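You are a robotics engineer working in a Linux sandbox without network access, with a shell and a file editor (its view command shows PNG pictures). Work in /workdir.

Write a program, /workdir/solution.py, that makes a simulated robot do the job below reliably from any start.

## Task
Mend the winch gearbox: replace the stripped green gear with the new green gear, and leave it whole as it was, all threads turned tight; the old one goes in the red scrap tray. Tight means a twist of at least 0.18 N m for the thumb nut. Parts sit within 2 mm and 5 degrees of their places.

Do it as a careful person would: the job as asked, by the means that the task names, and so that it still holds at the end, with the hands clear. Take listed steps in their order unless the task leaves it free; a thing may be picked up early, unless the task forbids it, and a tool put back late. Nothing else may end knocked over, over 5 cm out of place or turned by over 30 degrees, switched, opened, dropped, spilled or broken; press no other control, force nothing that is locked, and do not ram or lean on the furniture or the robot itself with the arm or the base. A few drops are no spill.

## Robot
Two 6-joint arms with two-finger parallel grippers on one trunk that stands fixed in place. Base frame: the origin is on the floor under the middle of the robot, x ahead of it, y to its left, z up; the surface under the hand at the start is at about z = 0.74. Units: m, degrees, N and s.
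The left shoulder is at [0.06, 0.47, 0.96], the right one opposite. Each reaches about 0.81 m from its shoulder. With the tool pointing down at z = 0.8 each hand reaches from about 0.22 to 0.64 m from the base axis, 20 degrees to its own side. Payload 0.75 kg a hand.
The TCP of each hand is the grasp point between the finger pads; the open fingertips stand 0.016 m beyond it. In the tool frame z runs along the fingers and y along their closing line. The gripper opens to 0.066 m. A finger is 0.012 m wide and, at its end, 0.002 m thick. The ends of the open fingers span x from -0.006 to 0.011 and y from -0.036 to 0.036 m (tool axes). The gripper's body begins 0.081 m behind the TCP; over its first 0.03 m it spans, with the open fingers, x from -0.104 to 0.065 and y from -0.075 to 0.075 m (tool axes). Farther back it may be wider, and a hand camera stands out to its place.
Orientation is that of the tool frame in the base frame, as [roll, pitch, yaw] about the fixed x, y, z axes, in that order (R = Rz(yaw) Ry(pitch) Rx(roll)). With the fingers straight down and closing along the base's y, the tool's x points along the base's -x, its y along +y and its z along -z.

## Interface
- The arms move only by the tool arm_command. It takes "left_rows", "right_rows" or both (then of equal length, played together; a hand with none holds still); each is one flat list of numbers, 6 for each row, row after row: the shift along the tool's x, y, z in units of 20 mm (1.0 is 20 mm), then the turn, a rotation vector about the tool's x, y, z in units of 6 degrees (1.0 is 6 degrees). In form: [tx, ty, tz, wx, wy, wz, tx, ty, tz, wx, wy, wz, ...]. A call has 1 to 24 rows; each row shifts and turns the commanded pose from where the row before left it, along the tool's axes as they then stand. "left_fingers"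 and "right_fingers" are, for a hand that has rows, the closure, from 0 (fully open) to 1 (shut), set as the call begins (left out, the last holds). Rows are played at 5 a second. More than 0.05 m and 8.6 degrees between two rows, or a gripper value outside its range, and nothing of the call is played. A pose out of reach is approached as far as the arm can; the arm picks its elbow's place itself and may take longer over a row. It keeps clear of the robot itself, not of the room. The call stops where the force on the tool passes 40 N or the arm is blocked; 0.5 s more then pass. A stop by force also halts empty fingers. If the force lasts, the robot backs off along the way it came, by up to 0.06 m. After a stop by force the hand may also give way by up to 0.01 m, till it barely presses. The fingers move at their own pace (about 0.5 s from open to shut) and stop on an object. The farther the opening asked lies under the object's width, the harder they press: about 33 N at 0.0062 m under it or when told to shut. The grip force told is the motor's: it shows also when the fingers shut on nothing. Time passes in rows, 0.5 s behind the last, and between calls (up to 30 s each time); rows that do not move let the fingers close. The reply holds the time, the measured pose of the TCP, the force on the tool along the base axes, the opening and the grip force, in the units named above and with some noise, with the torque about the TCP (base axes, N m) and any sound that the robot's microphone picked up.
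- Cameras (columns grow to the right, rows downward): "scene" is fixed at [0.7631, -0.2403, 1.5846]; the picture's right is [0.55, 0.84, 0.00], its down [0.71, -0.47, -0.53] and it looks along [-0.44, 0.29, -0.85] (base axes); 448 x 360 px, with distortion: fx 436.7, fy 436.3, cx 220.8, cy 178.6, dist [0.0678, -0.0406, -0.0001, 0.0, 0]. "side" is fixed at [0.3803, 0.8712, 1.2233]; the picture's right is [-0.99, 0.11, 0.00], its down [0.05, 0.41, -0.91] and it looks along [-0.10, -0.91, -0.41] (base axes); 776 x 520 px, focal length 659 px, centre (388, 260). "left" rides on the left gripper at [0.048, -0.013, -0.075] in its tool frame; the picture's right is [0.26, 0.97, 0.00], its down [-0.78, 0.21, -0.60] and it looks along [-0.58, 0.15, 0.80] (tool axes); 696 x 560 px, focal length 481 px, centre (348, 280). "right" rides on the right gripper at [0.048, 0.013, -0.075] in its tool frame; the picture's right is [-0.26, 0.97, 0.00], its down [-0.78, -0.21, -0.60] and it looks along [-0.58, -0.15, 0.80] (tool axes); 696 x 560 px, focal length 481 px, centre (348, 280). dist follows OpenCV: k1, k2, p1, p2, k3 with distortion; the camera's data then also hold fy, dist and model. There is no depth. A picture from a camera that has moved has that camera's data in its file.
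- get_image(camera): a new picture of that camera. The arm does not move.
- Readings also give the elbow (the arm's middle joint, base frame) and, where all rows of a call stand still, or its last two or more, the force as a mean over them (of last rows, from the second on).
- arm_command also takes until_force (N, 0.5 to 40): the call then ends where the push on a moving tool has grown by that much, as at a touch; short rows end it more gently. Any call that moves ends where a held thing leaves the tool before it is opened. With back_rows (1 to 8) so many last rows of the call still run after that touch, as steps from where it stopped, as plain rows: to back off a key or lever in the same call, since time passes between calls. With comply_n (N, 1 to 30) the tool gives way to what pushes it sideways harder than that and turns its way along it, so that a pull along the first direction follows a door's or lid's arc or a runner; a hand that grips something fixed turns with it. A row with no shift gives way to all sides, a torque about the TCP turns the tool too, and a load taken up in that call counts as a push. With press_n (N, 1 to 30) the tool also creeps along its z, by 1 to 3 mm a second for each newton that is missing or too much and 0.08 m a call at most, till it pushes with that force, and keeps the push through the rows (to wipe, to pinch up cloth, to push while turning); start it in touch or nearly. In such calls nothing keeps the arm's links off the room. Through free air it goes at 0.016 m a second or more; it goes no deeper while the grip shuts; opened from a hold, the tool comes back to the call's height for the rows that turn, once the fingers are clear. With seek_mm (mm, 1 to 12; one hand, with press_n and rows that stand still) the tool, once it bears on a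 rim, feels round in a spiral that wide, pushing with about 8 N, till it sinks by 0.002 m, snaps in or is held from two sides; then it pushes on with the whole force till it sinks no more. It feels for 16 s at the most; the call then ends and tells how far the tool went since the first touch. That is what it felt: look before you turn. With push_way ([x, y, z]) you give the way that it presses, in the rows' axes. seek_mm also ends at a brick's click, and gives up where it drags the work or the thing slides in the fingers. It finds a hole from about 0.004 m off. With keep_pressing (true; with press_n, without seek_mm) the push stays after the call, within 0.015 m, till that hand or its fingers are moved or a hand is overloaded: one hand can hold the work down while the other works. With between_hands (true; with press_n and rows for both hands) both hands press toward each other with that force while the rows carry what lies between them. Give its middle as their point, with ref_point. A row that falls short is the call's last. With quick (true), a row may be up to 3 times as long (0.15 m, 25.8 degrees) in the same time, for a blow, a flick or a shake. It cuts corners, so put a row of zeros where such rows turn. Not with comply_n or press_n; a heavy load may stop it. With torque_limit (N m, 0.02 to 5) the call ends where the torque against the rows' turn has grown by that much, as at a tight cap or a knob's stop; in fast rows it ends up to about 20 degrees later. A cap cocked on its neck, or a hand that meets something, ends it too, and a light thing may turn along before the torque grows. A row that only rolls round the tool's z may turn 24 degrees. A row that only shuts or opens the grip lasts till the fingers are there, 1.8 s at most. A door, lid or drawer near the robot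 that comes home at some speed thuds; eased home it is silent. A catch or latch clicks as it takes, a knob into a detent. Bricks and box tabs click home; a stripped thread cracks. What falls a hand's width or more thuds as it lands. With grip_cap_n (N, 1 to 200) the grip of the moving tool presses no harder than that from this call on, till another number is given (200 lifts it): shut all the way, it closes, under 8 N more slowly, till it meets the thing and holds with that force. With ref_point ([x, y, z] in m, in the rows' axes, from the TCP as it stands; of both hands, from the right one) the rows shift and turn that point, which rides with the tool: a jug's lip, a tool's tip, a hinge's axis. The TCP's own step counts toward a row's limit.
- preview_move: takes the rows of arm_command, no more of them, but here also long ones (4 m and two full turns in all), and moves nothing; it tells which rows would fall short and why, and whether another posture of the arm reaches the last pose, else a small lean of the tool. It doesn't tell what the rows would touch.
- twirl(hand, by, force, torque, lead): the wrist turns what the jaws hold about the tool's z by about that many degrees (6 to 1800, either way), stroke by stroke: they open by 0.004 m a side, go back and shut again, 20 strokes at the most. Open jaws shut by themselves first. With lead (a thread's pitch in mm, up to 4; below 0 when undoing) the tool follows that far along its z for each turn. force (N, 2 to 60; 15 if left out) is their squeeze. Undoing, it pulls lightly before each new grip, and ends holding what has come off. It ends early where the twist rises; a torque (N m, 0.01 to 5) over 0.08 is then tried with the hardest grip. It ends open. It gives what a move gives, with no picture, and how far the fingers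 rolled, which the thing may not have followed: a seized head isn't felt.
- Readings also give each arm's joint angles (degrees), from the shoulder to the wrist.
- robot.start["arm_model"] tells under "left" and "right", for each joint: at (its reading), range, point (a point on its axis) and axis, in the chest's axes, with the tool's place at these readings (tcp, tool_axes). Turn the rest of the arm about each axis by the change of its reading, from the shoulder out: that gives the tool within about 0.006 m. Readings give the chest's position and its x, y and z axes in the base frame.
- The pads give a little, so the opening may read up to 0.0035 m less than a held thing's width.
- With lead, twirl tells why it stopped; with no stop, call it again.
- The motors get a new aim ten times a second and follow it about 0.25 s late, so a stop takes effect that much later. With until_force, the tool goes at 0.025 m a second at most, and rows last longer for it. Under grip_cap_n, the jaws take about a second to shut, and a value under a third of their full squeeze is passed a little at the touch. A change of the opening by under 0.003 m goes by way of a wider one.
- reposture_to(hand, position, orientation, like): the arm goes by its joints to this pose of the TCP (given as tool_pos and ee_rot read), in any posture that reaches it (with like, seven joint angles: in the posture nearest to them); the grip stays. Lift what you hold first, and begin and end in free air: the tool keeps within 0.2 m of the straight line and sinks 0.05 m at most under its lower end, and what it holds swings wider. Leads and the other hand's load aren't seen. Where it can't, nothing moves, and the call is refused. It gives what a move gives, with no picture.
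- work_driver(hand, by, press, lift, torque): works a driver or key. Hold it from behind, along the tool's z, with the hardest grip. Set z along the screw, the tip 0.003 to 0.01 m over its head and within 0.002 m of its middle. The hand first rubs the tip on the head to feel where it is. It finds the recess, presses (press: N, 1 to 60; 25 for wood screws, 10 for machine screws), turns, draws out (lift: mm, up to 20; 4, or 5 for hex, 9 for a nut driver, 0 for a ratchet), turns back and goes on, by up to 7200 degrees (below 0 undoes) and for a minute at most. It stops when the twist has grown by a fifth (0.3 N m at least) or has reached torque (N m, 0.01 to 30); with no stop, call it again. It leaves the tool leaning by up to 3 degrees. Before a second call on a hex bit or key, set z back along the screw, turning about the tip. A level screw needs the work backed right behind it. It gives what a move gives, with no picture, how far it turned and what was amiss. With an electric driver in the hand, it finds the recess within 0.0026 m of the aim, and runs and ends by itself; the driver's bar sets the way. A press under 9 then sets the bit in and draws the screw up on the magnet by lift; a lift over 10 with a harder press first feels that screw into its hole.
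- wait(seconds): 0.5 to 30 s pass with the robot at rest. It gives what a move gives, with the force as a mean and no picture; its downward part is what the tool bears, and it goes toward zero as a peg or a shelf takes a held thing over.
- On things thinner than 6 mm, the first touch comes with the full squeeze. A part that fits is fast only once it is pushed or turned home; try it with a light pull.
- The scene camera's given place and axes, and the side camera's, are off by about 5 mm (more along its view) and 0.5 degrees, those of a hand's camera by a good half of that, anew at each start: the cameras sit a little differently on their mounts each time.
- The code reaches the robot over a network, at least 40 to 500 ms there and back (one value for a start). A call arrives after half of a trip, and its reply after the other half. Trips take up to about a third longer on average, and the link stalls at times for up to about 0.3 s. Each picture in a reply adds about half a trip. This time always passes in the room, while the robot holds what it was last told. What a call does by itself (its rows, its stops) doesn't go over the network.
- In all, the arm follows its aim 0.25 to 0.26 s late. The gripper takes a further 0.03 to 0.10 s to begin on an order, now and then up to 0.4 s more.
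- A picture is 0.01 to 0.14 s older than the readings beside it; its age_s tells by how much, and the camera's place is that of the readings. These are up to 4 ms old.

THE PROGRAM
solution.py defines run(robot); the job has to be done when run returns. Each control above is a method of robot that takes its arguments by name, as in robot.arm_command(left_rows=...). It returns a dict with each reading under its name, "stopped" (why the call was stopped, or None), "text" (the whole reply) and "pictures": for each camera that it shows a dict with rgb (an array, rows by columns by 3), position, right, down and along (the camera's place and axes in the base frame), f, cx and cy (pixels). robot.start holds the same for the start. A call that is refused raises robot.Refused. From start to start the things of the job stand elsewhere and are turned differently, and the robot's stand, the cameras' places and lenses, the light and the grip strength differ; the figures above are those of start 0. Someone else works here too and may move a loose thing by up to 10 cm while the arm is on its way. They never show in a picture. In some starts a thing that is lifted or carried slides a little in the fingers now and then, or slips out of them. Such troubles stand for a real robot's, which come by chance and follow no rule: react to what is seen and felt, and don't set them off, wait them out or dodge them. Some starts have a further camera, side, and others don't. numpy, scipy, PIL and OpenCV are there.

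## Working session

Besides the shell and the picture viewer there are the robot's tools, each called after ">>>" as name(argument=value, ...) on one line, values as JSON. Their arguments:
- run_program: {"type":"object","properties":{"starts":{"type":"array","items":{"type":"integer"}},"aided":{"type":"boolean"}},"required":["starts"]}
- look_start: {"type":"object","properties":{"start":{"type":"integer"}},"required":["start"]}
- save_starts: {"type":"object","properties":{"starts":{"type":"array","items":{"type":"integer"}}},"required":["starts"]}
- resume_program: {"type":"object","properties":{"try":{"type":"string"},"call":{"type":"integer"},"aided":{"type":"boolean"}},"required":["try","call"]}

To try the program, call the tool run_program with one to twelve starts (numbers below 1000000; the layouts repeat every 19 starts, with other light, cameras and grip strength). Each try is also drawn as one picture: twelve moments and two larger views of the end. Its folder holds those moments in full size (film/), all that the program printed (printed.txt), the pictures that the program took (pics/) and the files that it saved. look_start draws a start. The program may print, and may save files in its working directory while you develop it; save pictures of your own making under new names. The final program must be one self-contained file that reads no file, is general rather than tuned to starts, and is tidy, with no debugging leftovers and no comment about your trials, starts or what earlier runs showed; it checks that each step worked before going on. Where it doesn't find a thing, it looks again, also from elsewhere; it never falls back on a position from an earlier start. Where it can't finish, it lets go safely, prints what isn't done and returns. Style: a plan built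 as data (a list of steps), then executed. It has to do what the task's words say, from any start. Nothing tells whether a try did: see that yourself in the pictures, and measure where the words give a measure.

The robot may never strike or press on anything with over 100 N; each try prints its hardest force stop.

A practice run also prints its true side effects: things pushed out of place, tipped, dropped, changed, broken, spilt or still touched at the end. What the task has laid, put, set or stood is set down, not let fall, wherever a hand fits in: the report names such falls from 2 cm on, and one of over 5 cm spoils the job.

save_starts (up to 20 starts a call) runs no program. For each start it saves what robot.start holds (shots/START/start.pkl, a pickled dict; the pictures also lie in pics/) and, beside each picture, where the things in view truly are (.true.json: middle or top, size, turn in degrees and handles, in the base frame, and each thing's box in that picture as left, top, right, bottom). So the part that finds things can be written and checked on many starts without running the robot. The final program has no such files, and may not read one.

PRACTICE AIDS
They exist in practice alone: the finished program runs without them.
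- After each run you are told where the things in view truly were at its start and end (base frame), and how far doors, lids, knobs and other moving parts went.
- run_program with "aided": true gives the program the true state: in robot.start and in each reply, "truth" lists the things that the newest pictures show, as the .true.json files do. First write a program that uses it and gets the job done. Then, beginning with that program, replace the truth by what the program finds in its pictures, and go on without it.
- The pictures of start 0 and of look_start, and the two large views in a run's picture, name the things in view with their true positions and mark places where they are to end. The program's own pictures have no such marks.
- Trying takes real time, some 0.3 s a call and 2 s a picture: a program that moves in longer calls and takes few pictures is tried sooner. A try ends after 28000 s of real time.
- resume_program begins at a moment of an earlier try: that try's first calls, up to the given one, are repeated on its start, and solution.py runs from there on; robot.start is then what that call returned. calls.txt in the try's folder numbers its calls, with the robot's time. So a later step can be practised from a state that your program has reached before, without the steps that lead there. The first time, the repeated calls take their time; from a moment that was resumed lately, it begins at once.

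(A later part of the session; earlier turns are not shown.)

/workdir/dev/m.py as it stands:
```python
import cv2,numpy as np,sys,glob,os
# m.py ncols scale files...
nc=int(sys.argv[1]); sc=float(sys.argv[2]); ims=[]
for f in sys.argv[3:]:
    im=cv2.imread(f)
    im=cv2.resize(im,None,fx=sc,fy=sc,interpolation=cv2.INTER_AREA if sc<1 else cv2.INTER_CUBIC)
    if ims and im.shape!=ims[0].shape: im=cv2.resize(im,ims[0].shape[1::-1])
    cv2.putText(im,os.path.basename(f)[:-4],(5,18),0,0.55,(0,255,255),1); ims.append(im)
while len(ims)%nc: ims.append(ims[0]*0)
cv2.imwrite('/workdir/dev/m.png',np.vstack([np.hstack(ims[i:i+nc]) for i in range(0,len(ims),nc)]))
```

>>> run_program(starts=[1000,1001,1002,1003,1004,1005,1006,1007,1008,1009,1010,1011], aided=false)

```text
start 1000: the program ran to its end; ended at 895 s after 523 calls; force stops 0; side effects: none; picture: runs/033_start1000/film.png
truly, at the start (base frame, m): gearbox case middle [0.394, -0.121, 0.786], turned -91.0 degrees; orange gear middle [0.394, -0.103, 0.795], turned -91.0 degrees; green gear middle [0.364, 0.163, 0.77], turned -46.0 degrees; blue drum gear middle [0.393, -0.175, 0.804], turned -91.0 degrees; bridge bar middle [0.394, -0.121, 0.822], turned -91.0 degrees; thumb nut middle [0.395, -0.021, 0.832], turned -91.0 degrees; thumb nut middle [0.393, -0.221, 0.832], turned -91.0 degrees; stripped green gear middle [0.396, -0.139, 0.8], turned -91.0 degrees; winch scrap top [0.41, -0.373, 0.744], turned -81.0 degrees; red scrap tray middle [0.41, -0.373, 0.755], turned -81.0 degrees; nine-hole beam middle [0.56, -0.31, 0.745], turned -28.0 degrees; peg board middle [0.421, 0.204, 0.752], turned -81.0 degrees; model wheel middle [0.594, -0.15, 0.755], turned -58.0 degrees; thirty-six-tooth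 gear middle [0.59, -0.39, 0.743], turned -90.0 degrees; thirty-six-tooth gear middle [0.58, 0.011, 0.747], turned -78.0 degrees; twenty-four-tooth gear middle [0.58, 0.07, 0.747], turned -50.0 degrees
truly, at the end (base frame, m): gearbox case middle [0.387, -0.121, 0.786], turned -89.0 degrees; orange gear middle [0.387, -0.103, 0.795], turned -86.0 degrees; green gear middle [0.387, -0.139, 0.8], turned -77.0 degrees; blue drum gear middle [0.388, -0.176, 0.804], turned -92.0 degrees; bridge bar middle [0.387, -0.121, 0.822], turned -89.0 degrees; thumb nut middle [0.384, -0.021, 0.832], turned 179.0 degrees; thumb nut middle [0.389, -0.221, 0.832], turned 170.0 degrees; stripped green gear middle [0.416, -0.376, 0.761], turned -128.0 degrees; winch scrap top [0.41, -0.373, 0.744], turned -81.0 degrees; programming lead plug middle [0.532, 0.619, 0.968], turned -90.0 degrees; red scrap tray middle [0.41, -0.373, 0.755], turned -81.0 degrees; main mouse middle [0.416, 0.574, 0.761], turned -48.0 degrees; hard mouse pad middle [0.387, 0.593, 0.741], turned -87.0 degrees; disc tray middle [0.608, 0.582, 1.036], slid to 0.0 (shut 0.0, open 0.14); memory stick middle [0.534, 0.384, 0.744], turned -70.0 degrees; thirty-six-tooth gear middle [0.59, -0.39, 0.743], turned -90.0 degrees
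truly, parts that move: disc tray slides from 0 (shut) to 140 (open) mm: 0 at the start, 0 to 0 on the way, 0 at the end; main mouse second button slides from 0 (shut) to 1 (open) mm: -0 at the start, -0 to -0 on the way, -0 at the end; main mouse wheel turns from 0 (shut) to 360 (open) degrees: -0 at the start, -0 to -0 on the way, -0 at the end; generator crank turns from 0 (shut) to 360 (open) degrees: -0 at the start, -0 to -0 on the way, -0 at the end; main mouse main button slides from 0 (shut) to 1 (open) mm: -0 at the start, -0 to -0 on the way, -0 at the end; tower power button slides from 0 (shut) to 2 (open) mm: -0 at the start, -0 to -0 on the way, -0 at the end; top drawer slides from 0 (shut) to 380 (open) mm: 0 at the start, 0 to 0 on the way, 0 at the end; generator pinion turns from 0 (shut) to 360 (open) degrees: 0 at the start, 0 to 0 on the way, 0 at the end
screw on the drum-end nut: the drum-end nut does not catch its thread
The gearbox is mended.

start 1001: the program ran to its end; ended at 973 s after 477 calls; force stops 0; side effects: none; picture: runs/033_start1001/film.png
truly, at the start (base frame, m): gearbox case middle [0.368, 0.026, 0.786], turned -131.0 degrees; orange gear middle [0.379, 0.04, 0.795], turned -131.0 degrees; green gear middle [0.342, 0.312, 0.765], turned 92.0 degrees; blue drum gear middle [0.332, -0.015, 0.804], turned -131.0 degrees; bridge bar middle [0.368, 0.026, 0.822], turned -131.0 degrees; thumb nut middle [0.433, 0.102, 0.832], turned -131.0 degrees; thumb nut middle [0.302, -0.049, 0.832], turned -131.0 degrees; stripped green gear middle [0.357, 0.011, 0.8], turned -131.0 degrees; winch scrap top [0.359, -0.26, 0.744], turned -106.0 degrees; peg board middle [0.374, 0.255, 0.752], turned -96.0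 degrees; red scrap tray middle [0.359, -0.26, 0.755], turned -106.0 degrees; thirty-six-tooth gear middle [0.53, 0.111, 0.747], turned -78.0 degrees; twenty-four-tooth gear middle [0.53, 0.17, 0.747], turned -50.0 degrees; nine-hole beam middle [0.51, -0.21, 0.745], turned -28.0 degrees; forty-tooth gear middle [0.53, 0.229, 0.747], turned -126.0 degrees; gears tray middle [0.56, 0.17, 0.76], turned -90.0 degrees
truly, at the end (base frame, m): gearbox case middle [0.367, 0.022, 0.786], turned -130.0 degrees; orange gear middle [0.379, 0.036, 0.795], turned -131.0 degrees; green gear middle [0.356, 0.008, 0.8], turned 81.0 degrees; blue drum gear middle [0.332, -0.02, 0.804], turned -130.0 degrees; bridge bar middle [0.367, 0.022, 0.822], turned -130.0 degrees; thumb nut middle [0.431, 0.099, 0.832], turned 140.0 degrees; thumb nut middle [0.303, -0.055, 0.832], turned 142.0 degrees; stripped green gear middle [0.362, -0.262, 0.761], turned -167.0 degrees; winch scrap top [0.359, -0.26, 0.744], turned -106.0 degrees; memory stick middle [0.484, 0.484, 0.744], turned -70.0 degrees; main mouse middle [0.366, 0.674, 0.761], turned -48.0 degrees; red scrap tray middle [0.359, -0.26, 0.755], turned -106.0 degrees; hard mouse pad middle [0.337, 0.693, 0.741], turned -87.0 degrees; peg board middle [0.374, 0.255, 0.752], turned -96.0 degrees; fifteen-hole beam middle [0.528, 0.384, 0.749], turned -88.0 degrees; generator pinion middle [0.623, -0.485, 0.84], turned to 0.0 degrees (shut 0.0, open 360.0)
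truly, parts that move: generator pinion turns from 0 (shut) to 360 (open) degrees: 0 at the start, 0 to 0 on the way, 0 at the end; generator crank turns from 0 (shut) to 360 (open) degrees: -0 at the start, -0 to -0 on the way, -0 at the end; tower power button slides from 0 (shut) to 2 (open) mm: -0 at the start, -0 to -0 on the way, -0 at the end; top drawer slides from 0 (shut) to 380 (open) mm: 0 at the start, 0 to 0 on the way, 0 at the end; main mouse second button slides from 0 (shut) to 1 (open) mm: -0 at the start, -0 to -0 on the way, -0 at the end; main mouse wheel turns from 0 (shut) to 360 (open) degrees: -0 at the start, -0 to -0 on the way, -0 at the end; main mouse main button slides from 0 (shut) to 1 (open) mm: -0 at the start, -0 to -0 on the way, -0 at the end
The gearbox is mended.

start 1002: the program ran to its end; ended at 862 s after 475 calls; force stops 0; side effects: none; picture: runs/033_start1002/film.png
truly, at the start (base frame, m): gearbox case middle [0.27, 0.042, 0.786], turned -73.0 degrees; orange gear middle [0.265, 0.059, 0.795], turned -73.0 degrees; green gear middle [0.273, 0.233, 0.77], turned -105.0 degrees; blue drum gear middle [0.287, -0.01, 0.804], turned -73.0 degrees; bridge bar middle [0.27, 0.042, 0.822], turned -73.0 degrees; thumb nut middle [0.241, 0.138, 0.832], turned -73.0 degrees; thumb nut middle [0.3, -0.053, 0.832], turned -73.0 degrees; stripped green gear middle [0.278, 0.025, 0.8], turned -73.0 degrees; winch scrap top [0.343, -0.188, 0.744], turned 179.0 degrees; red scrap tray middle [0.343, -0.188, 0.755], turned 179.0 degrees; model wheel middle [0.494, -0.1, 0.755], turned -58.0 degrees; peg board middle [0.266, 0.244, 0.752], turned -94.0 degrees; wheels tray middle [0.52, -0.1, 0.76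], turned -90.0 degrees; twenty-four-tooth gear middle [0.48, 0.12, 0.747], turned -50.0 degrees; forty-tooth gear middle [0.48, 0.179, 0.747], turned -126.0 degrees; nine-hole beam middle [0.46, -0.26, 0.745], turned -28.0 degrees
truly, at the end (base frame, m): gearbox case middle [0.263, 0.044, 0.786], turned -76.0 degrees; orange gear middle [0.259, 0.062, 0.795], turned -77.0 degrees; green gear middle [0.268, 0.026, 0.8], turned -119.0 degrees; blue drum gear middle [0.276, -0.009, 0.804], turned -59.0 degrees; bridge bar middle [0.263, 0.043, 0.822], turned -76.0 degrees; thumb nut middle [0.239, 0.141, 0.832], turned -168.0 degrees; thumb nut middle [0.287, -0.053, 0.832], turned -151.0 degrees; stripped green gear middle [0.348, -0.188, 0.761], turned -93.0 degrees; winch scrap top [0.343, -0.188, 0.744], turned 179.0 degrees; memory stick middle [0.434, 0.434, 0.744], turned -70.0 degrees; generator crank middle [0.563, -0.5, 0.823], turned to -0.0 degrees (shut 0.0, open 360.0); generator pinion middle [0.573, -0.535, 0.84], turned to 0.0 degrees (shut 0.0, open 360.0); hard mouse pad middle [0.287, 0.643, 0.741], turned -87.0 degrees; thirty-six-tooth gear middle [0.49, -0.34, 0.743], turned -90.0 degrees; peg board middle [0.266, 0.244, 0.752], turned -94.0 degrees; eleven-hole beam middle [0.506, 0.34, 0.749], turned -91.0 degrees
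truly, parts that move: generator crank turns from 0 (shut) to 360 (open) degrees: -0 at the start, -0 to -0 on the way, -0 at the end; tower power button slides from 0 (shut) to 2 (open) mm: -0 at the start, -0 to -0 on the way, -0 at the end; main mouse second button slides from 0 (shut) to 1 (open) mm: -0 at the start, -0 to -0 on the way, -0 at the end; main mouse main button slides from 0 (shut) to 1 (open) mm: -0 at the start, -0 to -0 on the way, -0 at the end; generator pinion turns from 0 (shut) to 360 (open) degrees: 0 at the start, 0 to 0 on the way, 0 at the end
fit the drum gear: the drum gear is no longer where it was
The gearbox is mended.

start 1003: the program ran to its end; ended at 1325 s after 718 calls; force stops 0; side effects: none; picture: runs/033_start1003/film.png
truly, at the start (base frame, m): gearbox case middle [0.403, -0.068, 0.786], turned -134.0 degrees; orange gear middle [0.415, -0.054, 0.795], turned -134.0 degrees; green gear middle [0.352, 0.088, 0.769], turned -83.0 degrees; blue drum gear middle [0.365, -0.107, 0.804], turned -134.0 degrees; bridge bar middle [0.403, -0.068, 0.822], turned -134.0 degrees; thumb nut middle [0.472, 0.005, 0.832], turned -134.0 degrees; thumb nut middle [0.334, -0.14, 0.832], turned -134.0 degrees; stripped green gear middle [0.392, -0.082, 0.8], turned -134.0 degrees; winch scrap top [0.395, -0.274, 0.744], turned 103.0 degrees; red scrap tray middle [0.395, -0.274, 0.755], turned 103.0 degrees; nine-hole beam middle [0.56, -0.36, 0.745], turned -28.0 degrees; peg board middle [0.38, 0.141, 0.752], turned -65.0 degrees; model wheel middle [0.594, -0.2, 0.755], turned -58.0 degrees; thirty-six-tooth gear middle [0.59, -0.44, 0.743], turned -90.0 degrees; model wheel middle [0.646, -0.26,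 0.755], turned -62.0 degrees; wheels tray middle [0.62, -0.2, 0.76], turned -90.0 degrees
truly, at the end (base frame, m): gearbox case middle [0.396, -0.067, 0.786], turned -131.0 degrees; orange gear middle [0.408, -0.053, 0.795], turned -130.0 degrees; green gear middle [0.384, -0.081, 0.8], turned -92.0 degrees; blue drum gear middle [0.36, -0.108, 0.804], turned -132.0 degrees; bridge bar middle [0.396, -0.067, 0.822], turned -131.0 degrees; thumb nut middle [0.462, 0.008, 0.832], turned -94.0 degrees; thumb nut middle [0.33, -0.142, 0.832], turned 139.0 degrees; stripped green gear middle [0.399, -0.277, 0.761], turned -152.0 degrees; winch scrap top [0.395, -0.274, 0.744], turned 103.0 degrees; programming lead plug middle [0.531, 0.569, 0.968], turned -90.0 degrees; main mouse middle [0.416, 0.524, 0.761], turned -48.0 degrees; tower power button middle [0.541, 0.53, 0.854], slid to -0.0 (shut 0.0, open 0.002); main mouse second button middle [0.446, 0.531, 0.767], slid to -0.0 (shut 0.0, open 0.001); hard mouse pad middle [0.387, 0.543, 0.741], turned -87.0 degrees; disc tray middle [0.608, 0.532, 1.036], slid to 0.0 (shut 0.0, open 0.14); red scrap tray middle [0.395, -0.274, 0.755], turned 103.0 degrees
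truly, parts that move: tower power button slides from 0 (shut) to 2 (open) mm: -0 at the start, -0 to -0 on the way, -0 at the end; main mouse second button slides from 0 (shut) to 1 (open) mm: -0 at the start, -0 to -0 on the way, -0 at the end; disc tray slides from 0 (shut) to 140 (open) mm: 0 at the start, 0 to 0 on the way, 0 at the end; main mouse wheel turns from 0 (shut) to 360 (open) degrees: -0 at the start, -0 to -0 on the way, -0 at the end; main mouse main button slides from 0 (shut) to 1 (open) mm: -0 at the start, -0 to -0 on the way, -0 at the end; generator crank turns from 0 (shut) to 360 (open) degrees: -0 at the start, -0 to -0 on the way, -0 at the end; top drawer slides from 0 (shut) to 380 (open) mm: 0 at the start, 0 to 0 on the way, 0 at the end
screw on the motor-end nut: the motor-end nut does not catch its thread
The gearbox is mended.

start 1004: the program ran to its end; ended at 820 s after 469 calls; force stops 0; side effects: none; picture: runs/033_start1004/film.png
truly, at the start (base frame, m): gearbox case middle [0.375, 0.061, 0.786], turned -129.0 degrees; orange gear middle [0.387, 0.075, 0.795], turned -129.0 degrees; green gear middle [0.402, 0.372, 0.757], turned 31.0 degrees; blue drum gear middle [0.341, 0.018, 0.804], turned -129.0 degrees; bridge bar middle [0.375, 0.061, 0.822], turned -129.0 degrees; thumb nut middle [0.438, 0.139, 0.832], turned -129.0 degrees; thumb nut middle [0.313, -0.017, 0.832], turned -129.0 degrees; stripped green gear middle [0.366, 0.045, 0.8], turned -129.0 degrees; winch scrap top [0.373, -0.178, 0.744], turned 150.0 degrees; peg board middle [0.44, 0.288, 0.752], turned -92.0 degrees; fifteen-hole beam middle [0.578, 0.334, 0.749], turned -88.0 degrees; memory stick middle [0.534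, 0.434, 0.744], turned -70.0 degrees; eleven-hole beam middle [0.606, 0.34, 0.749], turned -91.0 degrees; beams tray middle [0.62, 0.34, 0.76], turned -90.0 degrees; thirteen-hole beam middle [0.634, 0.349, 0.749], turned -91.0 degrees; forty-tooth gear middle [0.58, 0.179, 0.747], turned -126.0 degrees
truly, at the end (base frame, m): gearbox case middle [0.372, 0.06, 0.786], turned -127.0 degrees; orange gear middle [0.383, 0.074, 0.795], turned -125.0 degrees; green gear middle [0.362, 0.045, 0.8], turned -5.0 degrees; blue drum gear middle [0.34, 0.016, 0.804], turned -132.0 degrees; bridge bar middle [0.372, 0.059, 0.822], turned -127.0 degrees; thumb nut middle [0.433, 0.139, 0.832], turned 145.0 degrees; thumb nut middle [0.312, -0.02, 0.832], turned 137.0 degrees; stripped green gear middle [0.373, -0.181, 0.761], turned -165.0 degrees; winch scrap top [0.373, -0.178, 0.744], turned 150.0 degrees; programming lead plug middle [0.532, 0.669, 0.968], turned -90.0 degrees; main mouse middle [0.416, 0.624, 0.761], turned -48.0 degrees; main mouse second button middle [0.446, 0.631, 0.767], slid to -0.0 (shut 0.0, open 0.001); hard mouse pad middle [0.387, 0.643, 0.741], turned -87.0 degrees; disc tray middle [0.608, 0.632, 1.036], slid to 0.0 (shut 0.0, open 0.14); peg board middle [0.44, 0.288, 0.752], turned -92.0 degrees; memory stick middle [0.534, 0.434, 0.744], turned -70.0 degrees
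truly, parts that move: generator crank turns from 0 (shut) to 360 (open) degrees: -0 at the start, -0 to -0 on the way, -0 at the end; disc tray slides from 0 (shut) to 140 (open) mm: 0 at the start, 0 to 0 on the way, 0 at the end; main mouse second button slides from 0 (shut) to 1 (open) mm: -0 at the start, -0 to -0 on the way, -0 at the end; main mouse wheel turns from 0 (shut) to 360 (open) degrees: -0 at the start, -0 to -0 on the way, -0 at the end; tower power button slides from 0 (shut) to 2 (open) mm: -0 at the start, -0 to -0 on the way, -0 at the end; top drawer slides from 0 (shut) to 380 (open) mm: 0 at the start, 0 to 0 on the way, 0 at the end
The gearbox is mended.

start 1005: the program ran to its end; ended at 963 s after 487 calls; force stops 0; side effects: none; picture: runs/033_start1005/film.png
truly, at the start (base frame, m): gearbox case middle [0.368, -0.016, 0.786], turned -124.0 degrees; orange gear middle [0.379, -0.001, 0.795], turned -124.0 degrees; green gear middle [0.503, 0.242, 0.77], turned 89.0 degrees; blue drum gear middle [0.338, -0.061, 0.804], turned -124.0 degrees; bridge bar middle [0.368, -0.016, 0.822], turned -124.0 degrees; thumb nut middle [0.425, 0.067, 0.832], turned -124.0 degrees; thumb nut middle [0.312, -0.098, 0.832], turned -124.0 degrees; stripped green gear middle [0.36, -0.032, 0.8], turned -124.0 degrees; winch scrap top [0.408, -0.305, 0.744], turned -59.0 degrees; red scrap tray middle [0.408, -0.305, 0.755], turned -59.0 degrees; peg board middle [0.435, 0.26, 0.752], turned -84.0 degrees; twenty-four-tooth gear middle [0.58, 0.12, 0.747], turned -50.0 degrees; thirty-six-tooth gear middle [0.58, 0.061, 0.747], turned -78.0 degrees; forty-tooth gear middle [0.58, 0.179, 0.747], turned -126.0 degrees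; nine-hole beam middle [0.56, -0.26, 0.745], turned -28.0 degrees; gears tray middle [0.61, 0.12, 0.76], turned -90.0 degrees
truly, at the end (base frame, m): gearbox case middle [0.363, -0.015, 0.786], turned -123.0 degrees; orange gear middle [0.374, 0.0, 0.795], turned -124.0 degrees; green gear middle [0.354, -0.03, 0.8], turned 70.0 degrees; blue drum gear middle [0.334, -0.061, 0.804], turned -128.0 degrees; bridge bar middle [0.364, -0.015, 0.822], turned -123.0 degrees; thumb nut middle [0.418, 0.069, 0.832], turned 147.0 degrees; thumb nut middle [0.309, -0.099, 0.832], turned 146.0 degrees; stripped green gear middle [0.409, -0.31, 0.761], turned -150.0 degrees; winch scrap top [0.408, -0.305, 0.744], turned -59.0 degrees; main mouse middle [0.416, 0.624, 0.761], turned -48.0 degrees; main mouse second button middle [0.446, 0.631, 0.767], slid to -0.0 (shut 0.0, open 0.001); red scrap tray middle [0.408, -0.305, 0.755], turned -59.0 degrees; hard mouse pad middle [0.387, 0.643, 0.741], turned -87.0 degrees; memory stick middle [0.534, 0.434, 0.744], turned -70.0 degrees; peg board middle [0.435, 0.26, 0.752], turned -84.0 degrees; fifteen-hole beam middle [0.578, 0.334, 0.749], turned -88.0 degrees
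truly, parts that move: main mouse second button slides from 0 (shut) to 1 (open) mm: -0 at the start, -0 to -0 on the way, -0 at the end; main mouse wheel turns from 0 (shut) to 360 (open) degrees: -0 at the start, -0 to -0 on the way, -0 at the end; generator crank turns from 0 (shut) to 360 (open) degrees: -0 at the start, -0 to -0 on the way, -0 at the end; generator pinion turns from 0 (shut) to 360 (open) degrees: 0 at the start, 0 to 0 on the way, 0 at the end; main mouse main button slides from 0 (shut) to 1 (open) mm: -0 at the start, -0 to -0 on the way, -0 at the end; tower power button slides from 0 (shut) to 2 (open) mm: -0 at the start, -0 to -0 on the way, -0 at the end; top drawer slides from 0 (shut) to 380 (open) mm: 0 at the start, 0 to 0 on the way, 0 at the end
fit the drum gear: the drum gear is no longer where it was
The gearbox is mended.

start 1006: the program ran to its end; ended at 838 s after 490 calls; force stops 0; side effects: none; picture: runs/033_start1006/film.png
truly, at the start (base frame, m): gearbox case middle [0.431, -0.004, 0.786], turned -87.0 degrees; orange gear middle [0.43, 0.015, 0.795], turned -87.0 degrees; green gear middle [0.368, 0.19, 0.757], turned -47.0 degrees; blue drum gear middle [0.434, -0.058, 0.804], turned -87.0 degrees; bridge bar middle [0.431, -0.004, 0.822], turned -87.0 degrees; thumb nut middle [0.426, 0.096, 0.832], turned -87.0 degrees; thumb nut middle [0.436, -0.103, 0.832], turned -87.0 degrees; stripped green gear middle [0.434, -0.022, 0.8], turned -87.0 degrees; winch scrap top [0.369, -0.222, 0.744], turned -127.0 degrees; peg board middle [0.409, 0.305, 0.752], turned -91.0 degrees; twenty-four-tooth gear middle [0.58, 0.17, 0.747], turned -50.0 degrees; thirty-six-tooth gear middle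 [0.58, 0.111, 0.747], turned -78.0 degrees; forty-tooth gear middle [0.58, 0.229, 0.747], turned -126.0 degrees; gears tray middle [0.61, 0.17, 0.76], turned -90.0 degrees; red scrap tray middle [0.369, -0.222, 0.755], turned -127.0 degrees; forty-tooth gear middle [0.64, 0.17, 0.747], turned -95.0 degrees
truly, at the end (base frame, m): gearbox case middle [0.429, -0.001, 0.786], turned -88.0 degrees; orange gear middle [0.428, 0.017, 0.795], turned -89.0 degrees; green gear middle [0.43, -0.02, 0.8], turned -16.0 degrees; blue drum gear middle [0.431, -0.056, 0.804], turned -88.0 degrees; bridge bar middle [0.429, -0.001, 0.822], turned -88.0 degrees; thumb nut middle [0.425, 0.098, 0.832], turned 155.0 degrees; thumb nut middle [0.433, -0.101, 0.832], turned -167.0 degrees; stripped green gear middle [0.371, -0.225, 0.761], turned -101.0 degrees; winch scrap top [0.369, -0.222, 0.744], turned -127.0 degrees; peg board middle [0.409, 0.305, 0.752], turned -91.0 degrees; main mouse middle [0.416, 0.674, 0.761], turned -48.0 degrees; memory stick middle [0.534, 0.484, 0.744], turned -70.0 degrees; hard mouse pad middle [0.387, 0.693, 0.741], turned -87.0 degrees; red scrap tray middle [0.369, -0.222, 0.755], turned -127.0 degrees; fifteen-hole beam middle [0.578, 0.384, 0.749], turned -88.0 degrees; eleven-hole beam middle [0.606, 0.39, 0.749], turned -91.0 degrees
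truly, parts that move: generator crank turns from 0 (shut) to 360 (open) degrees: -0 at the start, -0 to -0 on the way, -0 at the end; generator pinion turns from 0 (shut) to 360 (open) degrees: 0 at the start, 0 to 0 on the way, 0 at the end; main mouse main button slides from 0 (shut) to 1 (open) mm: -0 at the start, -0 to -0 on the way, -0 at the end; tower power button slides from 0 (shut) to 2 (open) mm: -0 at the start, -0 to -0 on the way, -0 at the end; top drawer slides from 0 (shut) to 380 (open) mm: 0 at the start, 0 to 0 on the way, 0 at the end; main mouse second button slides from 0 (shut) to 1 (open) mm: -0 at the start, -0 to -0 on the way, -0 at the end; main mouse wheel turns from 0 (shut) to 360 (open) degrees: -0 at the start, -0 to -0 on the way, -0 at the end
fit the bridge bar: the bridge bar is no longer where it was
The gearbox is mended.

start 1007: the program ran to its end; ended at 950 s after 506 calls; force stops 0; side effects: none; picture: runs/033_start1007/film.png
truly, at the start (base frame, m): gearbox case middle [0.437, 0.046, 0.786], turned -113.0 degrees; orange gear middle [0.444, 0.063, 0.795], turned -113.0 degrees; green gear middle [0.413, 0.346, 0.764], turned -134.0 degrees; blue drum gear middle [0.416, -0.004, 0.804], turned -113.0 degrees; bridge bar middle [0.437, 0.046, 0.822], turned -113.0 degrees; thumb nut middle [0.475, 0.138, 0.832], turned -113.0 degrees; thumb nut middle [0.398, -0.046, 0.832], turned -113.0 degrees; stripped green gear middle [0.432, 0.028, 0.8], turned -113.0 degrees; winch scrap top [0.438, -0.162, 0.744], turned -102.0 degrees; peg board middle [0.446, 0.295, 0.752], turned -75.0 degrees; red scrap tray middle [0.438, -0.162, 0.755], turned -102.0 degrees; forty-tooth gear middle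 [0.63, 0.229, 0.747], turned -126.0 degrees; twenty-four-tooth gear middle [0.63, 0.17, 0.747], turned -50.0 degrees; fifteen-hole beam middle [0.628, 0.384, 0.749], turned -88.0 degrees; gears tray middle [0.66, 0.17, 0.76], turned -90.0 degrees; eleven-hole beam middle [0.656, 0.39, 0.749], turned -91.0 degrees
truly, at the end (base frame, m): gearbox case middle [0.431, 0.046, 0.786], turned -114.0 degrees; orange gear middle [0.439, 0.062, 0.795], turned -112.0 degrees; green gear middle [0.424, 0.03, 0.8], turned -159.0 degrees; blue drum gear middle [0.409, -0.004, 0.804], turned 168.0 degrees; bridge bar middle [0.431, 0.045, 0.822], turned -114.0 degrees; thumb nut middle [0.472, 0.137, 0.832], turned 158.0 degrees; thumb nut middle [0.39, -0.045, 0.832], turned 155.0 degrees; stripped green gear middle [0.439, -0.166, 0.761], turned -150.0 degrees; winch scrap top [0.438, -0.162, 0.744], turned -102.0 degrees; peg board middle [0.446, 0.295, 0.752], turned -75.0 degrees; main mouse middle [0.466, 0.674, 0.761], turned -48.0 degrees; programming lead plug middle [0.581, 0.719, 0.968], turned -90.0 degrees; hard mouse pad middle [0.437, 0.693, 0.741], turned -87.0 degrees; main mouse second button middle [0.496, 0.681, 0.767], slid to -0.0 (shut 0.0, open 0.001); memory stick middle [0.584, 0.484, 0.744], turned -70.0 degrees; fifteen-hole beam middle [0.628, 0.384, 0.749], turned -88.0 degrees
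truly, parts that move: main mouse second button slides from 0 (shut) to 1 (open) mm: -0 at the start, -0 to -0 on the way, -0 at the end; generator crank turns from 0 (shut) to 360 (open) degrees: -0 at the start, -0 to -0 on the way, -0 at the end; main mouse wheel turns from 0 (shut) to 360 (open) degrees: -0 at the start, -0 to -0 on the way, -0 at the end; main mouse main button slides from 0 (shut) to 1 (open) mm: -0 at the start, -0 to -0 on the way, -0 at the end; top drawer slides from 0 (shut) to 380 (open) mm: 0 at the start, 0 to 0 on the way, 0 at the end
The gearbox is mended.

start 1008: the program ran to its end; ended at 938 s after 504 calls; force stops 0; side effects: none; picture: runs/033_start1008/film.png
truly, at the start (base frame, m): gearbox case middle [0.458, -0.142, 0.786], turned -89.0 degrees; orange gear middle [0.458, -0.124, 0.795], turned -89.0 degrees; green gear middle [0.489, 0.107, 0.763], turned -36.0 degrees; blue drum gear middle [0.459, -0.196, 0.804], turned -89.0 degrees; bridge bar middle [0.458, -0.142, 0.822], turned -89.0 degrees; thumb nut middle [0.457, -0.042, 0.832], turned -89.0 degrees; thumb nut middle [0.459, -0.242, 0.832], turned -89.0 degrees; stripped green gear middle [0.461, -0.16, 0.8], turned -89.0 degrees; winch scrap top [0.414, -0.369, 0.744], turned -110.0 degrees; peg board middle [0.401, 0.142, 0.752], turned -68.0 degrees; twenty-four-tooth gear middle [0.58, 0.02, 0.747], turned -50.0 degrees; thirty-six-tooth gear middle [0.58, -0.039, 0.747], turned -78.0 degrees; forty-tooth gear middle [0.58, 0.079, 0.747], turned -126.0 degrees; gears tray middle [0.61, 0.02, 0.76], turned -90.0 degrees; forty-tooth gear middle [0.64, 0.02, 0.747], turned -95.0 degrees; red scrap tray middle [0.414, -0.369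, 0.755], turned -110.0 degrees
truly, at the end (base frame, m): gearbox case middle [0.448, -0.141, 0.786], turned -88.0 degrees; orange gear middle [0.448, -0.123, 0.795], turned -86.0 degrees; green gear middle [0.449, -0.159, 0.8], turned -76.0 degrees; blue drum gear middle [0.45, -0.196, 0.804], turned -92.0 degrees; bridge bar middle [0.449, -0.142, 0.822], turned -88.0 degrees; thumb nut middle [0.444, -0.041, 0.832], turned 171.0 degrees; thumb nut middle [0.452, -0.241, 0.832], turned -180.0 degrees; stripped green gear middle [0.419, -0.372, 0.761], turned -125.0 degrees; winch scrap top [0.415, -0.369, 0.744], turned -110.0 degrees; main mouse middle [0.416, 0.524, 0.761], turned -48.0 degrees; main mouse second button middle [0.446, 0.531, 0.767], slid to -0.0 (shut 0.0, open 0.001); hard mouse pad middle [0.387, 0.543, 0.741], turned -87.0 degrees; red scrap tray middle [0.415, -0.369, 0.755], turned -110.0 degrees; memory stick middle [0.534, 0.334, 0.744], turned -70.0 degrees; nine-hole beam middle [0.56, -0.36, 0.745], turned -28.0 degrees; thirty-six-tooth gear middle [0.59, -0.44, 0.743], turned -90.0 degrees
truly, parts that move: main mouse second button slides from 0 (shut) to 1 (open) mm: -0 at the start, -0 to -0 on the way, -0 at the end; main mouse wheel turns from 0 (shut) to 360 (open) degrees: -0 at the start, -0 to -0 on the way, -0 at the end; main mouse main button slides from 0 (shut) to 1 (open) mm: -0 at the start, -0 to -0 on the way, -0 at the end; tower power button slides from 0 (shut) to 2 (open) mm: -0 at the start, -0 to -0 on the way, -0 at the end; top drawer slides from 0 (shut) to 380 (open) mm: 0 at the start, 0 to 0 on the way, 0 at the end; generator crank turns from 0 (shut) to 360 (open) degrees: -0 at the start, -0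 to -0 on the way, -0 at the end
The gearbox is mended.

start 1009: the program ran to its end; ended at 799 s after 482 calls; force stops 0; side effects: none; picture: runs/033_start1009/film.png
truly, at the start (base frame, m): gearbox case middle [0.331, 0.054, 0.786], turned -55.0 degrees; orange gear middle [0.321, 0.069, 0.795], turned -55.0 degrees; green gear middle [0.33, 0.238, 0.769], turned 3.0 degrees; blue drum gear middle [0.363, 0.01, 0.804], turned -55.0 degrees; bridge bar middle [0.331, 0.054, 0.822], turned -55.0 degrees; thumb nut middle [0.274, 0.136, 0.832], turned -55.0 degrees; thumb nut middle [0.389, -0.027, 0.832], turned -55.0 degrees; stripped green gear middle [0.344, 0.041, 0.8], turned -55.0 degrees; winch scrap top [0.38, -0.191, 0.744], turned -95.0 degrees; peg board middle [0.373, 0.277, 0.752], turned -84.0 degrees; red scrap tray middle [0.38, -0.191, 0.755], turned -95.0 degrees; twenty-four-tooth gear middle [0.53, 0.17, 0.747], turned -50.0 degrees; thirty-six-tooth gear middle [0.53, 0.111, 0.747], turned -78.0 degrees; forty-tooth gear middle [0.53, 0.229, 0.747], turned -126.0 degrees; gears tray middle [0.56, 0.17, 0.76], turned -90.0 degrees; forty-tooth gear middle [0.59, 0.17, 0.747], turned -95.0 degrees
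truly, at the end (base frame, m): gearbox case middle [0.326, 0.056, 0.786], turned -58.0 degrees; orange gear middle [0.317, 0.072, 0.795], turned -57.0 degrees; green gear middle [0.336, 0.041, 0.8], turned -20.0 degrees; blue drum gear middle [0.355, 0.01, 0.804], turned -59.0 degrees; bridge bar middle [0.327, 0.056, 0.822], turned -58.0 degrees; thumb nut middle [0.274, 0.142, 0.832], turned -144.0 degrees; thumb nut middle [0.379, -0.029, 0.832], turned -133.0 degrees; stripped green gear middle [0.382, -0.19, 0.761], turned -64.0 degrees; winch scrap top [0.38, -0.191, 0.744], turned -95.0 degrees; programming lead plug middle [0.482, 0.719, 0.968], turned -90.0 degrees; memory stick middle [0.484, 0.484, 0.744], turned -70.0 degrees; main mouse middle [0.366, 0.674, 0.761], turned -48.0 degrees; main mouse second button middle [0.396, 0.681, 0.767], slid to -0.0 (shut 0.0, open 0.001); peg board middle [0.373, 0.277, 0.752], turned -84.0 degrees; hard mouse pad middle [0.337, 0.693, 0.741], turned -87.0 degrees; generator pinion middle [0.623, -0.485, 0.84], turned to 0.0 degrees (shut 0.0, open 360.0)
truly, parts that move: generator pinion turns from 0 (shut) to 360 (open) degrees: 0 at the start, 0 to 0 on the way, 0 at the end; generator crank turns from 0 (shut) to 360 (open) degrees: -0 at the start, -0 to -0 on the way, -0 at the end; main mouse second button slides from 0 (shut) to 1 (open) mm: -0 at the start, -0 to -0 on the way, -0 at the end; tower power button slides from 0 (shut) to 2 (open) mm: -0 at the start, -0 to -0 on the way, -0 at the end
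The gearbox is mended.

start 1010: the program ran to its end; ended at 843 s after 488 calls; force stops 0; side effects: none; picture: runs/033_start1010/film.png
truly, at the start (base frame, m): gearbox case middle [0.413, 0.001, 0.786], turned -71.0 degrees; orange gear middle [0.407, 0.018, 0.795], turned -71.0 degrees; green gear middle [0.494, 0.272, 0.77], turned 3.0 degrees; blue drum gear middle [0.43, -0.051, 0.804], turned -71.0 degrees; bridge bar middle [0.413, 0.001, 0.822], turned -71.0 degrees; thumb nut middle [0.38, 0.096, 0.832], turned -71.0 degrees; thumb nut middle [0.445, -0.094, 0.832], turned -71.0 degrees; stripped green gear middle [0.421, -0.015, 0.8], turned -71.0 degrees; winch scrap top [0.482, -0.299, 0.744], turned -89.0 degrees; red scrap tray middle [0.482, -0.299, 0.755], turned -89.0 degrees; peg board middle [0.426, 0.247, 0.752], turned -69.0 degrees; nine-hole beam middle [0.61, -0.26, 0.745], turned -28.0 degrees; model wheel middle [0.644, -0.1, 0.755], turned -58.0 degrees
truly, at the end (base frame, m): gearbox case middle [0.407, 0.005, 0.786], turned -74.0 degrees; orange gear middle [0.402, 0.022, 0.795], turned -72.0 degrees; green gear middle [0.412, -0.013, 0.8], turned -74.0 degrees; blue drum gear middle [0.422, -0.047, 0.804], turned -74.0 degrees; bridge bar middle [0.407, 0.004, 0.822], turned -74.0 degrees; thumb nut middle [0.379, 0.101, 0.832], turned -168.0 degrees; thumb nut middle [0.435, -0.091, 0.832], turned -161.0 degrees; stripped green gear middle [0.489, -0.3, 0.761], turned -108.0 degrees; winch scrap top [0.482, -0.299, 0.744], turned -89.0 degrees; main mouse middle [0.466, 0.624, 0.761], turned -48.0 degrees; programming lead plug middle [0.581, 0.669, 0.968], turned -90.0 degrees; hard mouse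 pad middle [0.437, 0.643, 0.741], turned -87.0 degrees; main mouse second button middle [0.496, 0.631, 0.767], slid to -0.0 (shut 0.0, open 0.001); red scrap tray middle [0.482, -0.299, 0.755], turned -89.0 degrees; peg board middle [0.426, 0.247, 0.752], turned -69.0 degrees; memory stick middle [0.584, 0.434, 0.744], turned -70.0 degrees
truly, parts that move: generator crank turns from 0 (shut) to 360 (open) degrees: -0 at the start, -0 to -0 on the way, -0 at the end; main mouse second button slides from 0 (shut) to 1 (open) mm: -0 at the start, -0 to -0 on the way, -0 at the end; main mouse main button slides from 0 (shut) to 1 (open) mm: -0 at the start, -0 to -0 on the way, -0 at the end; main mouse wheel turns from 0 (shut) to 360 (open) degrees: -0 at the start, -0 to -0 on the way, -0 at the end; top drawer slides from 0 (shut) to 380 (open) mm: 0 at the start, 0 to 0 on the way, 0 at the end; generator pinion turns from 0 (shut) to 360 (open) degrees: 0 at the start, 0 to 0 on the way, 0 at the end
fit the drum gear: the drum gear is no longer where it was
The gearbox is mended.

start 1011: the program ran to its end; ended at 1148 s after 577 calls; force stops 0; side effects: winch nut a is still touched; picture: runs/033_start1011/film.png
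truly, at the start (base frame, m): gearbox case middle [0.479, -0.094, 0.786], turned -97.0 degrees; orange gear middle [0.481, -0.076, 0.795], turned -97.0 degrees; green gear middle [0.461, 0.157, 0.765], turned 129.0 degrees; blue drum gear middle [0.472, -0.148, 0.804], turned -97.0 degrees; bridge bar middle [0.479, -0.094, 0.822], turned -97.0 degrees; thumb nut middle [0.492, 0.005, 0.832], turned -97.0 degrees; thumb nut middle [0.466, -0.194, 0.832], turned -97.0 degrees; stripped green gear middle [0.479, -0.113, 0.8], turned -97.0 degrees; winch scrap top [0.466, -0.357, 0.744], turned -81.0 degrees; peg board middle [0.447, 0.209, 0.752], turned -85.0 degrees; thirty-six-tooth gear middle [0.63, 0.011, 0.747], turned -78.0 degrees; twenty-four-tooth gear middle [0.63, 0.07, 0.747], turned -50.0 degrees; forty-tooth gear middle [0.63, 0.129, 0.747], turned -126.0 degrees; red scrap tray middle [0.466, -0.357, 0.755], turned -81.0 degrees; gears tray middle [0.66, 0.07, 0.76], turned -90.0 degrees; forty-tooth gear middle [0.69, 0.07, 0.747], turned -95.0 degrees
truly, at the end (base frame, m): gearbox case middle [0.479, -0.091, 0.786], turned -95.0 degrees; orange gear middle [0.481, -0.073, 0.795], turned -95.0 degrees; green gear middle [0.478, -0.109, 0.8], turned 70.0 degrees; blue drum gear middle [0.475, -0.146, 0.804], turned -101.0 degrees; bridge bar middle [0.479, -0.091, 0.822], turned -95.0 degrees; thumb nut middle [0.378, 0.066, 0.807], turned -91.0 degrees; thumb nut middle [0.372, -0.076, 0.747], turned 128.0 degrees; stripped green gear middle [0.472, -0.357, 0.761], turned -112.0 degrees; winch scrap top [0.466, -0.357, 0.744], turned -81.0 degrees; peg board middle [0.447, 0.209, 0.752], turned -85.0 degrees; twenty-four-tooth gear middle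 [0.63, 0.07, 0.747], turned -50.0 degrees; forty-tooth gear middle [0.63, 0.129, 0.747], turned -126.0 degrees; thirty-six-tooth gear middle [0.63, 0.011, 0.747], turned -78.0 degrees; gears tray middle [0.66, 0.07, 0.76], turned -90.0 degrees; forty-tooth gear middle [0.69, 0.07, 0.747], turned -95.0 degrees; red scrap tray middle [0.466, -0.357, 0.755], turned -81.0 degrees
truly, parts that move: main mouse second button slides from 0 (shut) to 1 (open) mm: -0 at the start, -0 to -0 on the way, -0 at the end; main mouse main button slides from 0 (shut) to 1 (open) mm: -0 at the start, -0 to -0 on the way, -0 at the end; main mouse wheel turns from 0 (shut) to 360 (open) degrees: -0 at the start, -0 to -0 on the way, -0 at the end; tower power button slides from 0 (shut) to 2 (open) mm: -0 at the start, -0 to -0 on the way, -0 at the end; generator crank turns from 0 (shut) to 360 (open) degrees: -0 at the start, -0 to -0 on the way, -0 at the end; top drawer slides from 0 (shut) to 380 (open) mm: 0 at the start, 0 to 0 on the way, 0 at the end; generator pinion turns from 0 (shut) to 360 (open) degrees: 0 at the start, 0 to 0 on the way, 0 at the end
screw on the motor-end nut: the motor-end nut does not show in the fingers
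screw on the motor-end nut: the motor-end nut does not show in the fingers
screw on the motor-end nut: the motor-end nut does not show in the fingers
screw on the motor-end nut: the motor-end nut does not show in the fingers
screw on the motor-end nut: the motor-end nut does not show in the fingers
screw on the motor-end nut: the motor-end nut does not show in the fingers
screw on the motor-end nut: the motor-end nut does not show in the fingers
screw on the motor-end nut: the motor-end nut does not show in the fingers
screw on the motor-end nut: the motor-end nut does not show in the fingers
screw on the motor-end nut: the motor-end nut does not show in the fingers
Not done: screw on the motor-end nut; screw on the drum-end nut
take the hands away: the motor-end nut does not show in the fingers
take the hands away: the motor-end nut does not show in the fingers
take the hands away: the motor-end nut does not show in the fingers
take the hands away: the motor-end nut does not show in the fingers
take the hands away: the motor-end nut does not show in the fingers
take the hands away: the motor-end nut does not show in the fingers
take the hands away: the motor-end nut does not show in the fingers
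take the hands away: the motor-end nut does not show in the fingers
take the hands away: the motor-end nut does not show in the fingers
take the hands away: the motor-end nut does not show in the fingers
```

```bash
cd /workdir && ls runs/033_start1011 runs/033_start1011/film; ls runs/033_start1011/pics | wc -l; ls runs/033_start1011/pics | tail -70 | grep png | tr '\n' ' '; echo; tail -130 runs/033_start1011/calls.txt | cut -c1-170 | head -70
```

```text
runs/033_start1011:
calls.txt
film
film.png
pics
printed.txt
solution.py

runs/033_start1011/film:
00_0s.png
01_34s.png
02_73s.png
03_127s.png
04_192s.png
05_271s.png
06_387s.png
07_540s.png
08_708s.png
09_873s.png
10_1023s.png
11_1148s.png
256
468_right.png 475_right.png 477_right.png 479_right.png 490_right.png 493_right.png 495_right.png 503_right.png 505_right.png 510_right.png 514_left.png 516_left.png 523_left.png 525_left.png 527_left.png 534_left.png 540_left.png 545_left.png 550_left.png 555_left.png 560_left.png 565_left.png 571_left.png 576_left.png 582_left.png 584_left.png 589_left.png 594_left.png 600_left.png 605_left.png 610_left.png 615_left.png 620_left.png 626_left.png 632_left.png 
448 891.6 s arm_command
449 892.8 s arm_command
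450 894.2 s arm_command
451 895.9 s arm_command
452 900.7 s arm_command
453 901.0 s get_image
454 904.4 s arm_command
455 904.6 s get_image
456 907.4 s arm_command
457 908.5 s arm_command
458 910.9 s arm_command
459 912.0 s arm_command
460 912.3 s get_image
461 917.1 s arm_command
462 920.9 s arm_command
463 921.1 s get_image
464 926.1 s arm_command
465 926.3 s get_image
466 928.6 s arm_command
467 929.9 s arm_command
468 931.7 s arm_command
469 932.8 s arm_command
470 934.0 s arm_command
471 937.0 s arm_command
472 937.2 s get_image
473 941.3 s arm_command
474 941.6 s get_image
475 944.0 s arm_command
476 944.3 s get_image
477 946.0 s arm_command
478 947.1 s arm_command
479 949.1 s arm_command
480 953.9 s arm_command
481 959.4 s arm_command
482 961.5 s arm_command
483 961.8 s get_image
484 963.6 s arm_command
485 965.2 s arm_command
486 966.8 s arm_command
487 970.8 s arm_command
488 971.0 s get_image
489 972.5 s arm_command
490 977.2 s arm_command
491 978.6 s arm_command
492 980.8 s arm_command
493 981.1 s get_image
494 982.5 s arm_command
495 987.4 s arm_command
496 988.8 s arm_command
497 990.8 s arm_command
498 991.1 s get_image
499 992.5 s arm_command
500 997.5 s arm_command
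501 998.8 s arm_command
502 1000.9 s arm_command
503 1001.1 s get_image
504 1002.5 s arm_command
505 1007.5 s arm_command
506 1008.8 s arm_command
507 1010.9 s arm_command
508 1011.1 s get_image
509 1012.5 s arm_command
510 1017.5 s arm_command
511 1018.9 s arm_command
512 1021.0 s arm_command
513 1021.2 s get_image
514 1022.6 s arm_command
515 1027.7 s arm_command
516 1029.0 s arm_command
517 1031.1 s arm_command
```

View /workdir/runs/033_start1011/film.png

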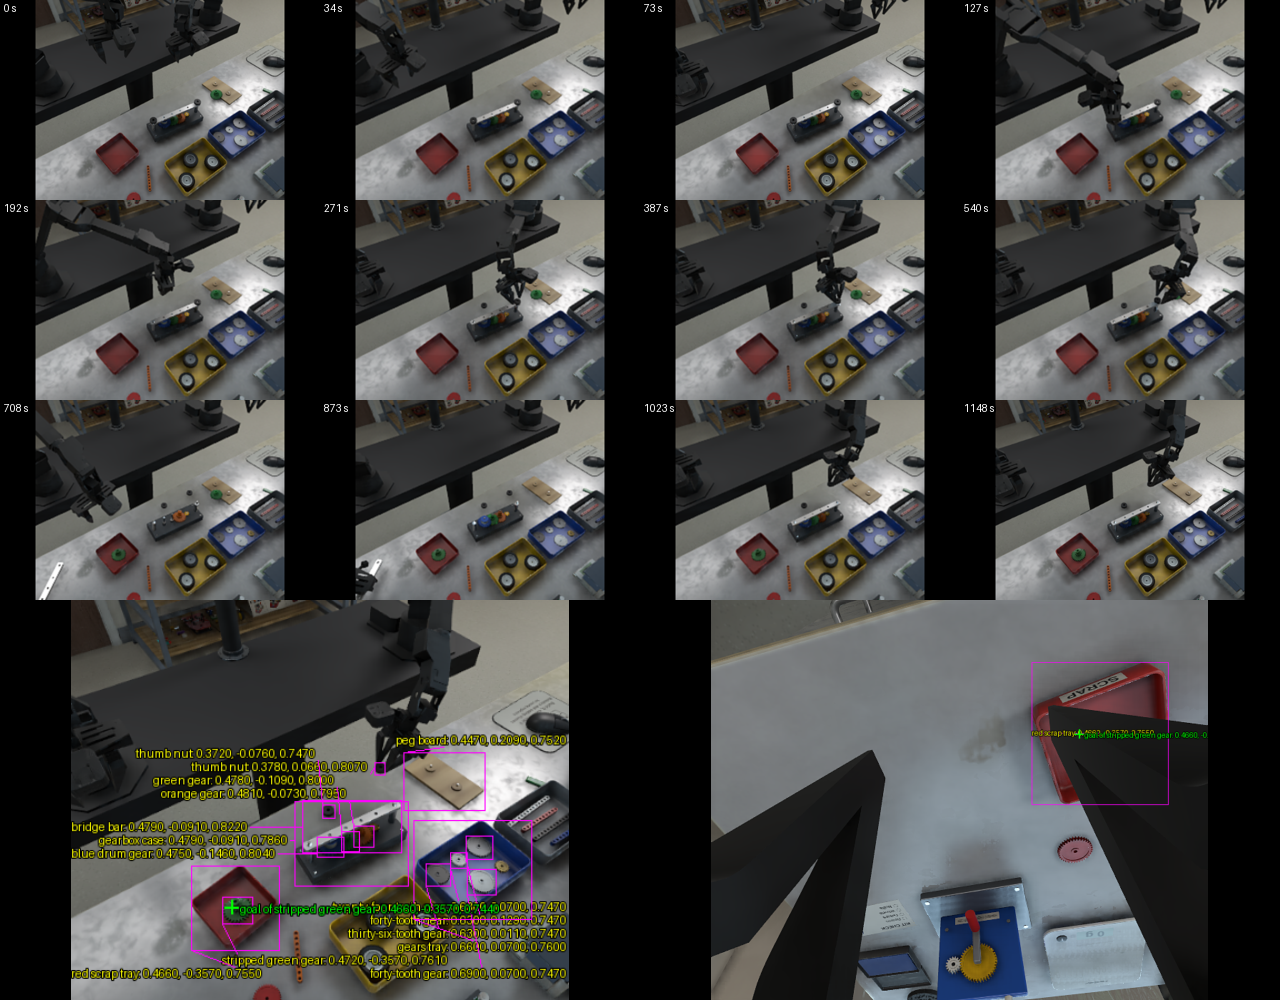

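```bash
cd /workdir && P=runs/033_start1011/pics && python3 dev/m.py 3 0.7 $P/523_left.png $P/525_left.png $P/527_left.png $P/534_left.png $P/540_left.png $P/632_left.png
```

```text
(no output)
```

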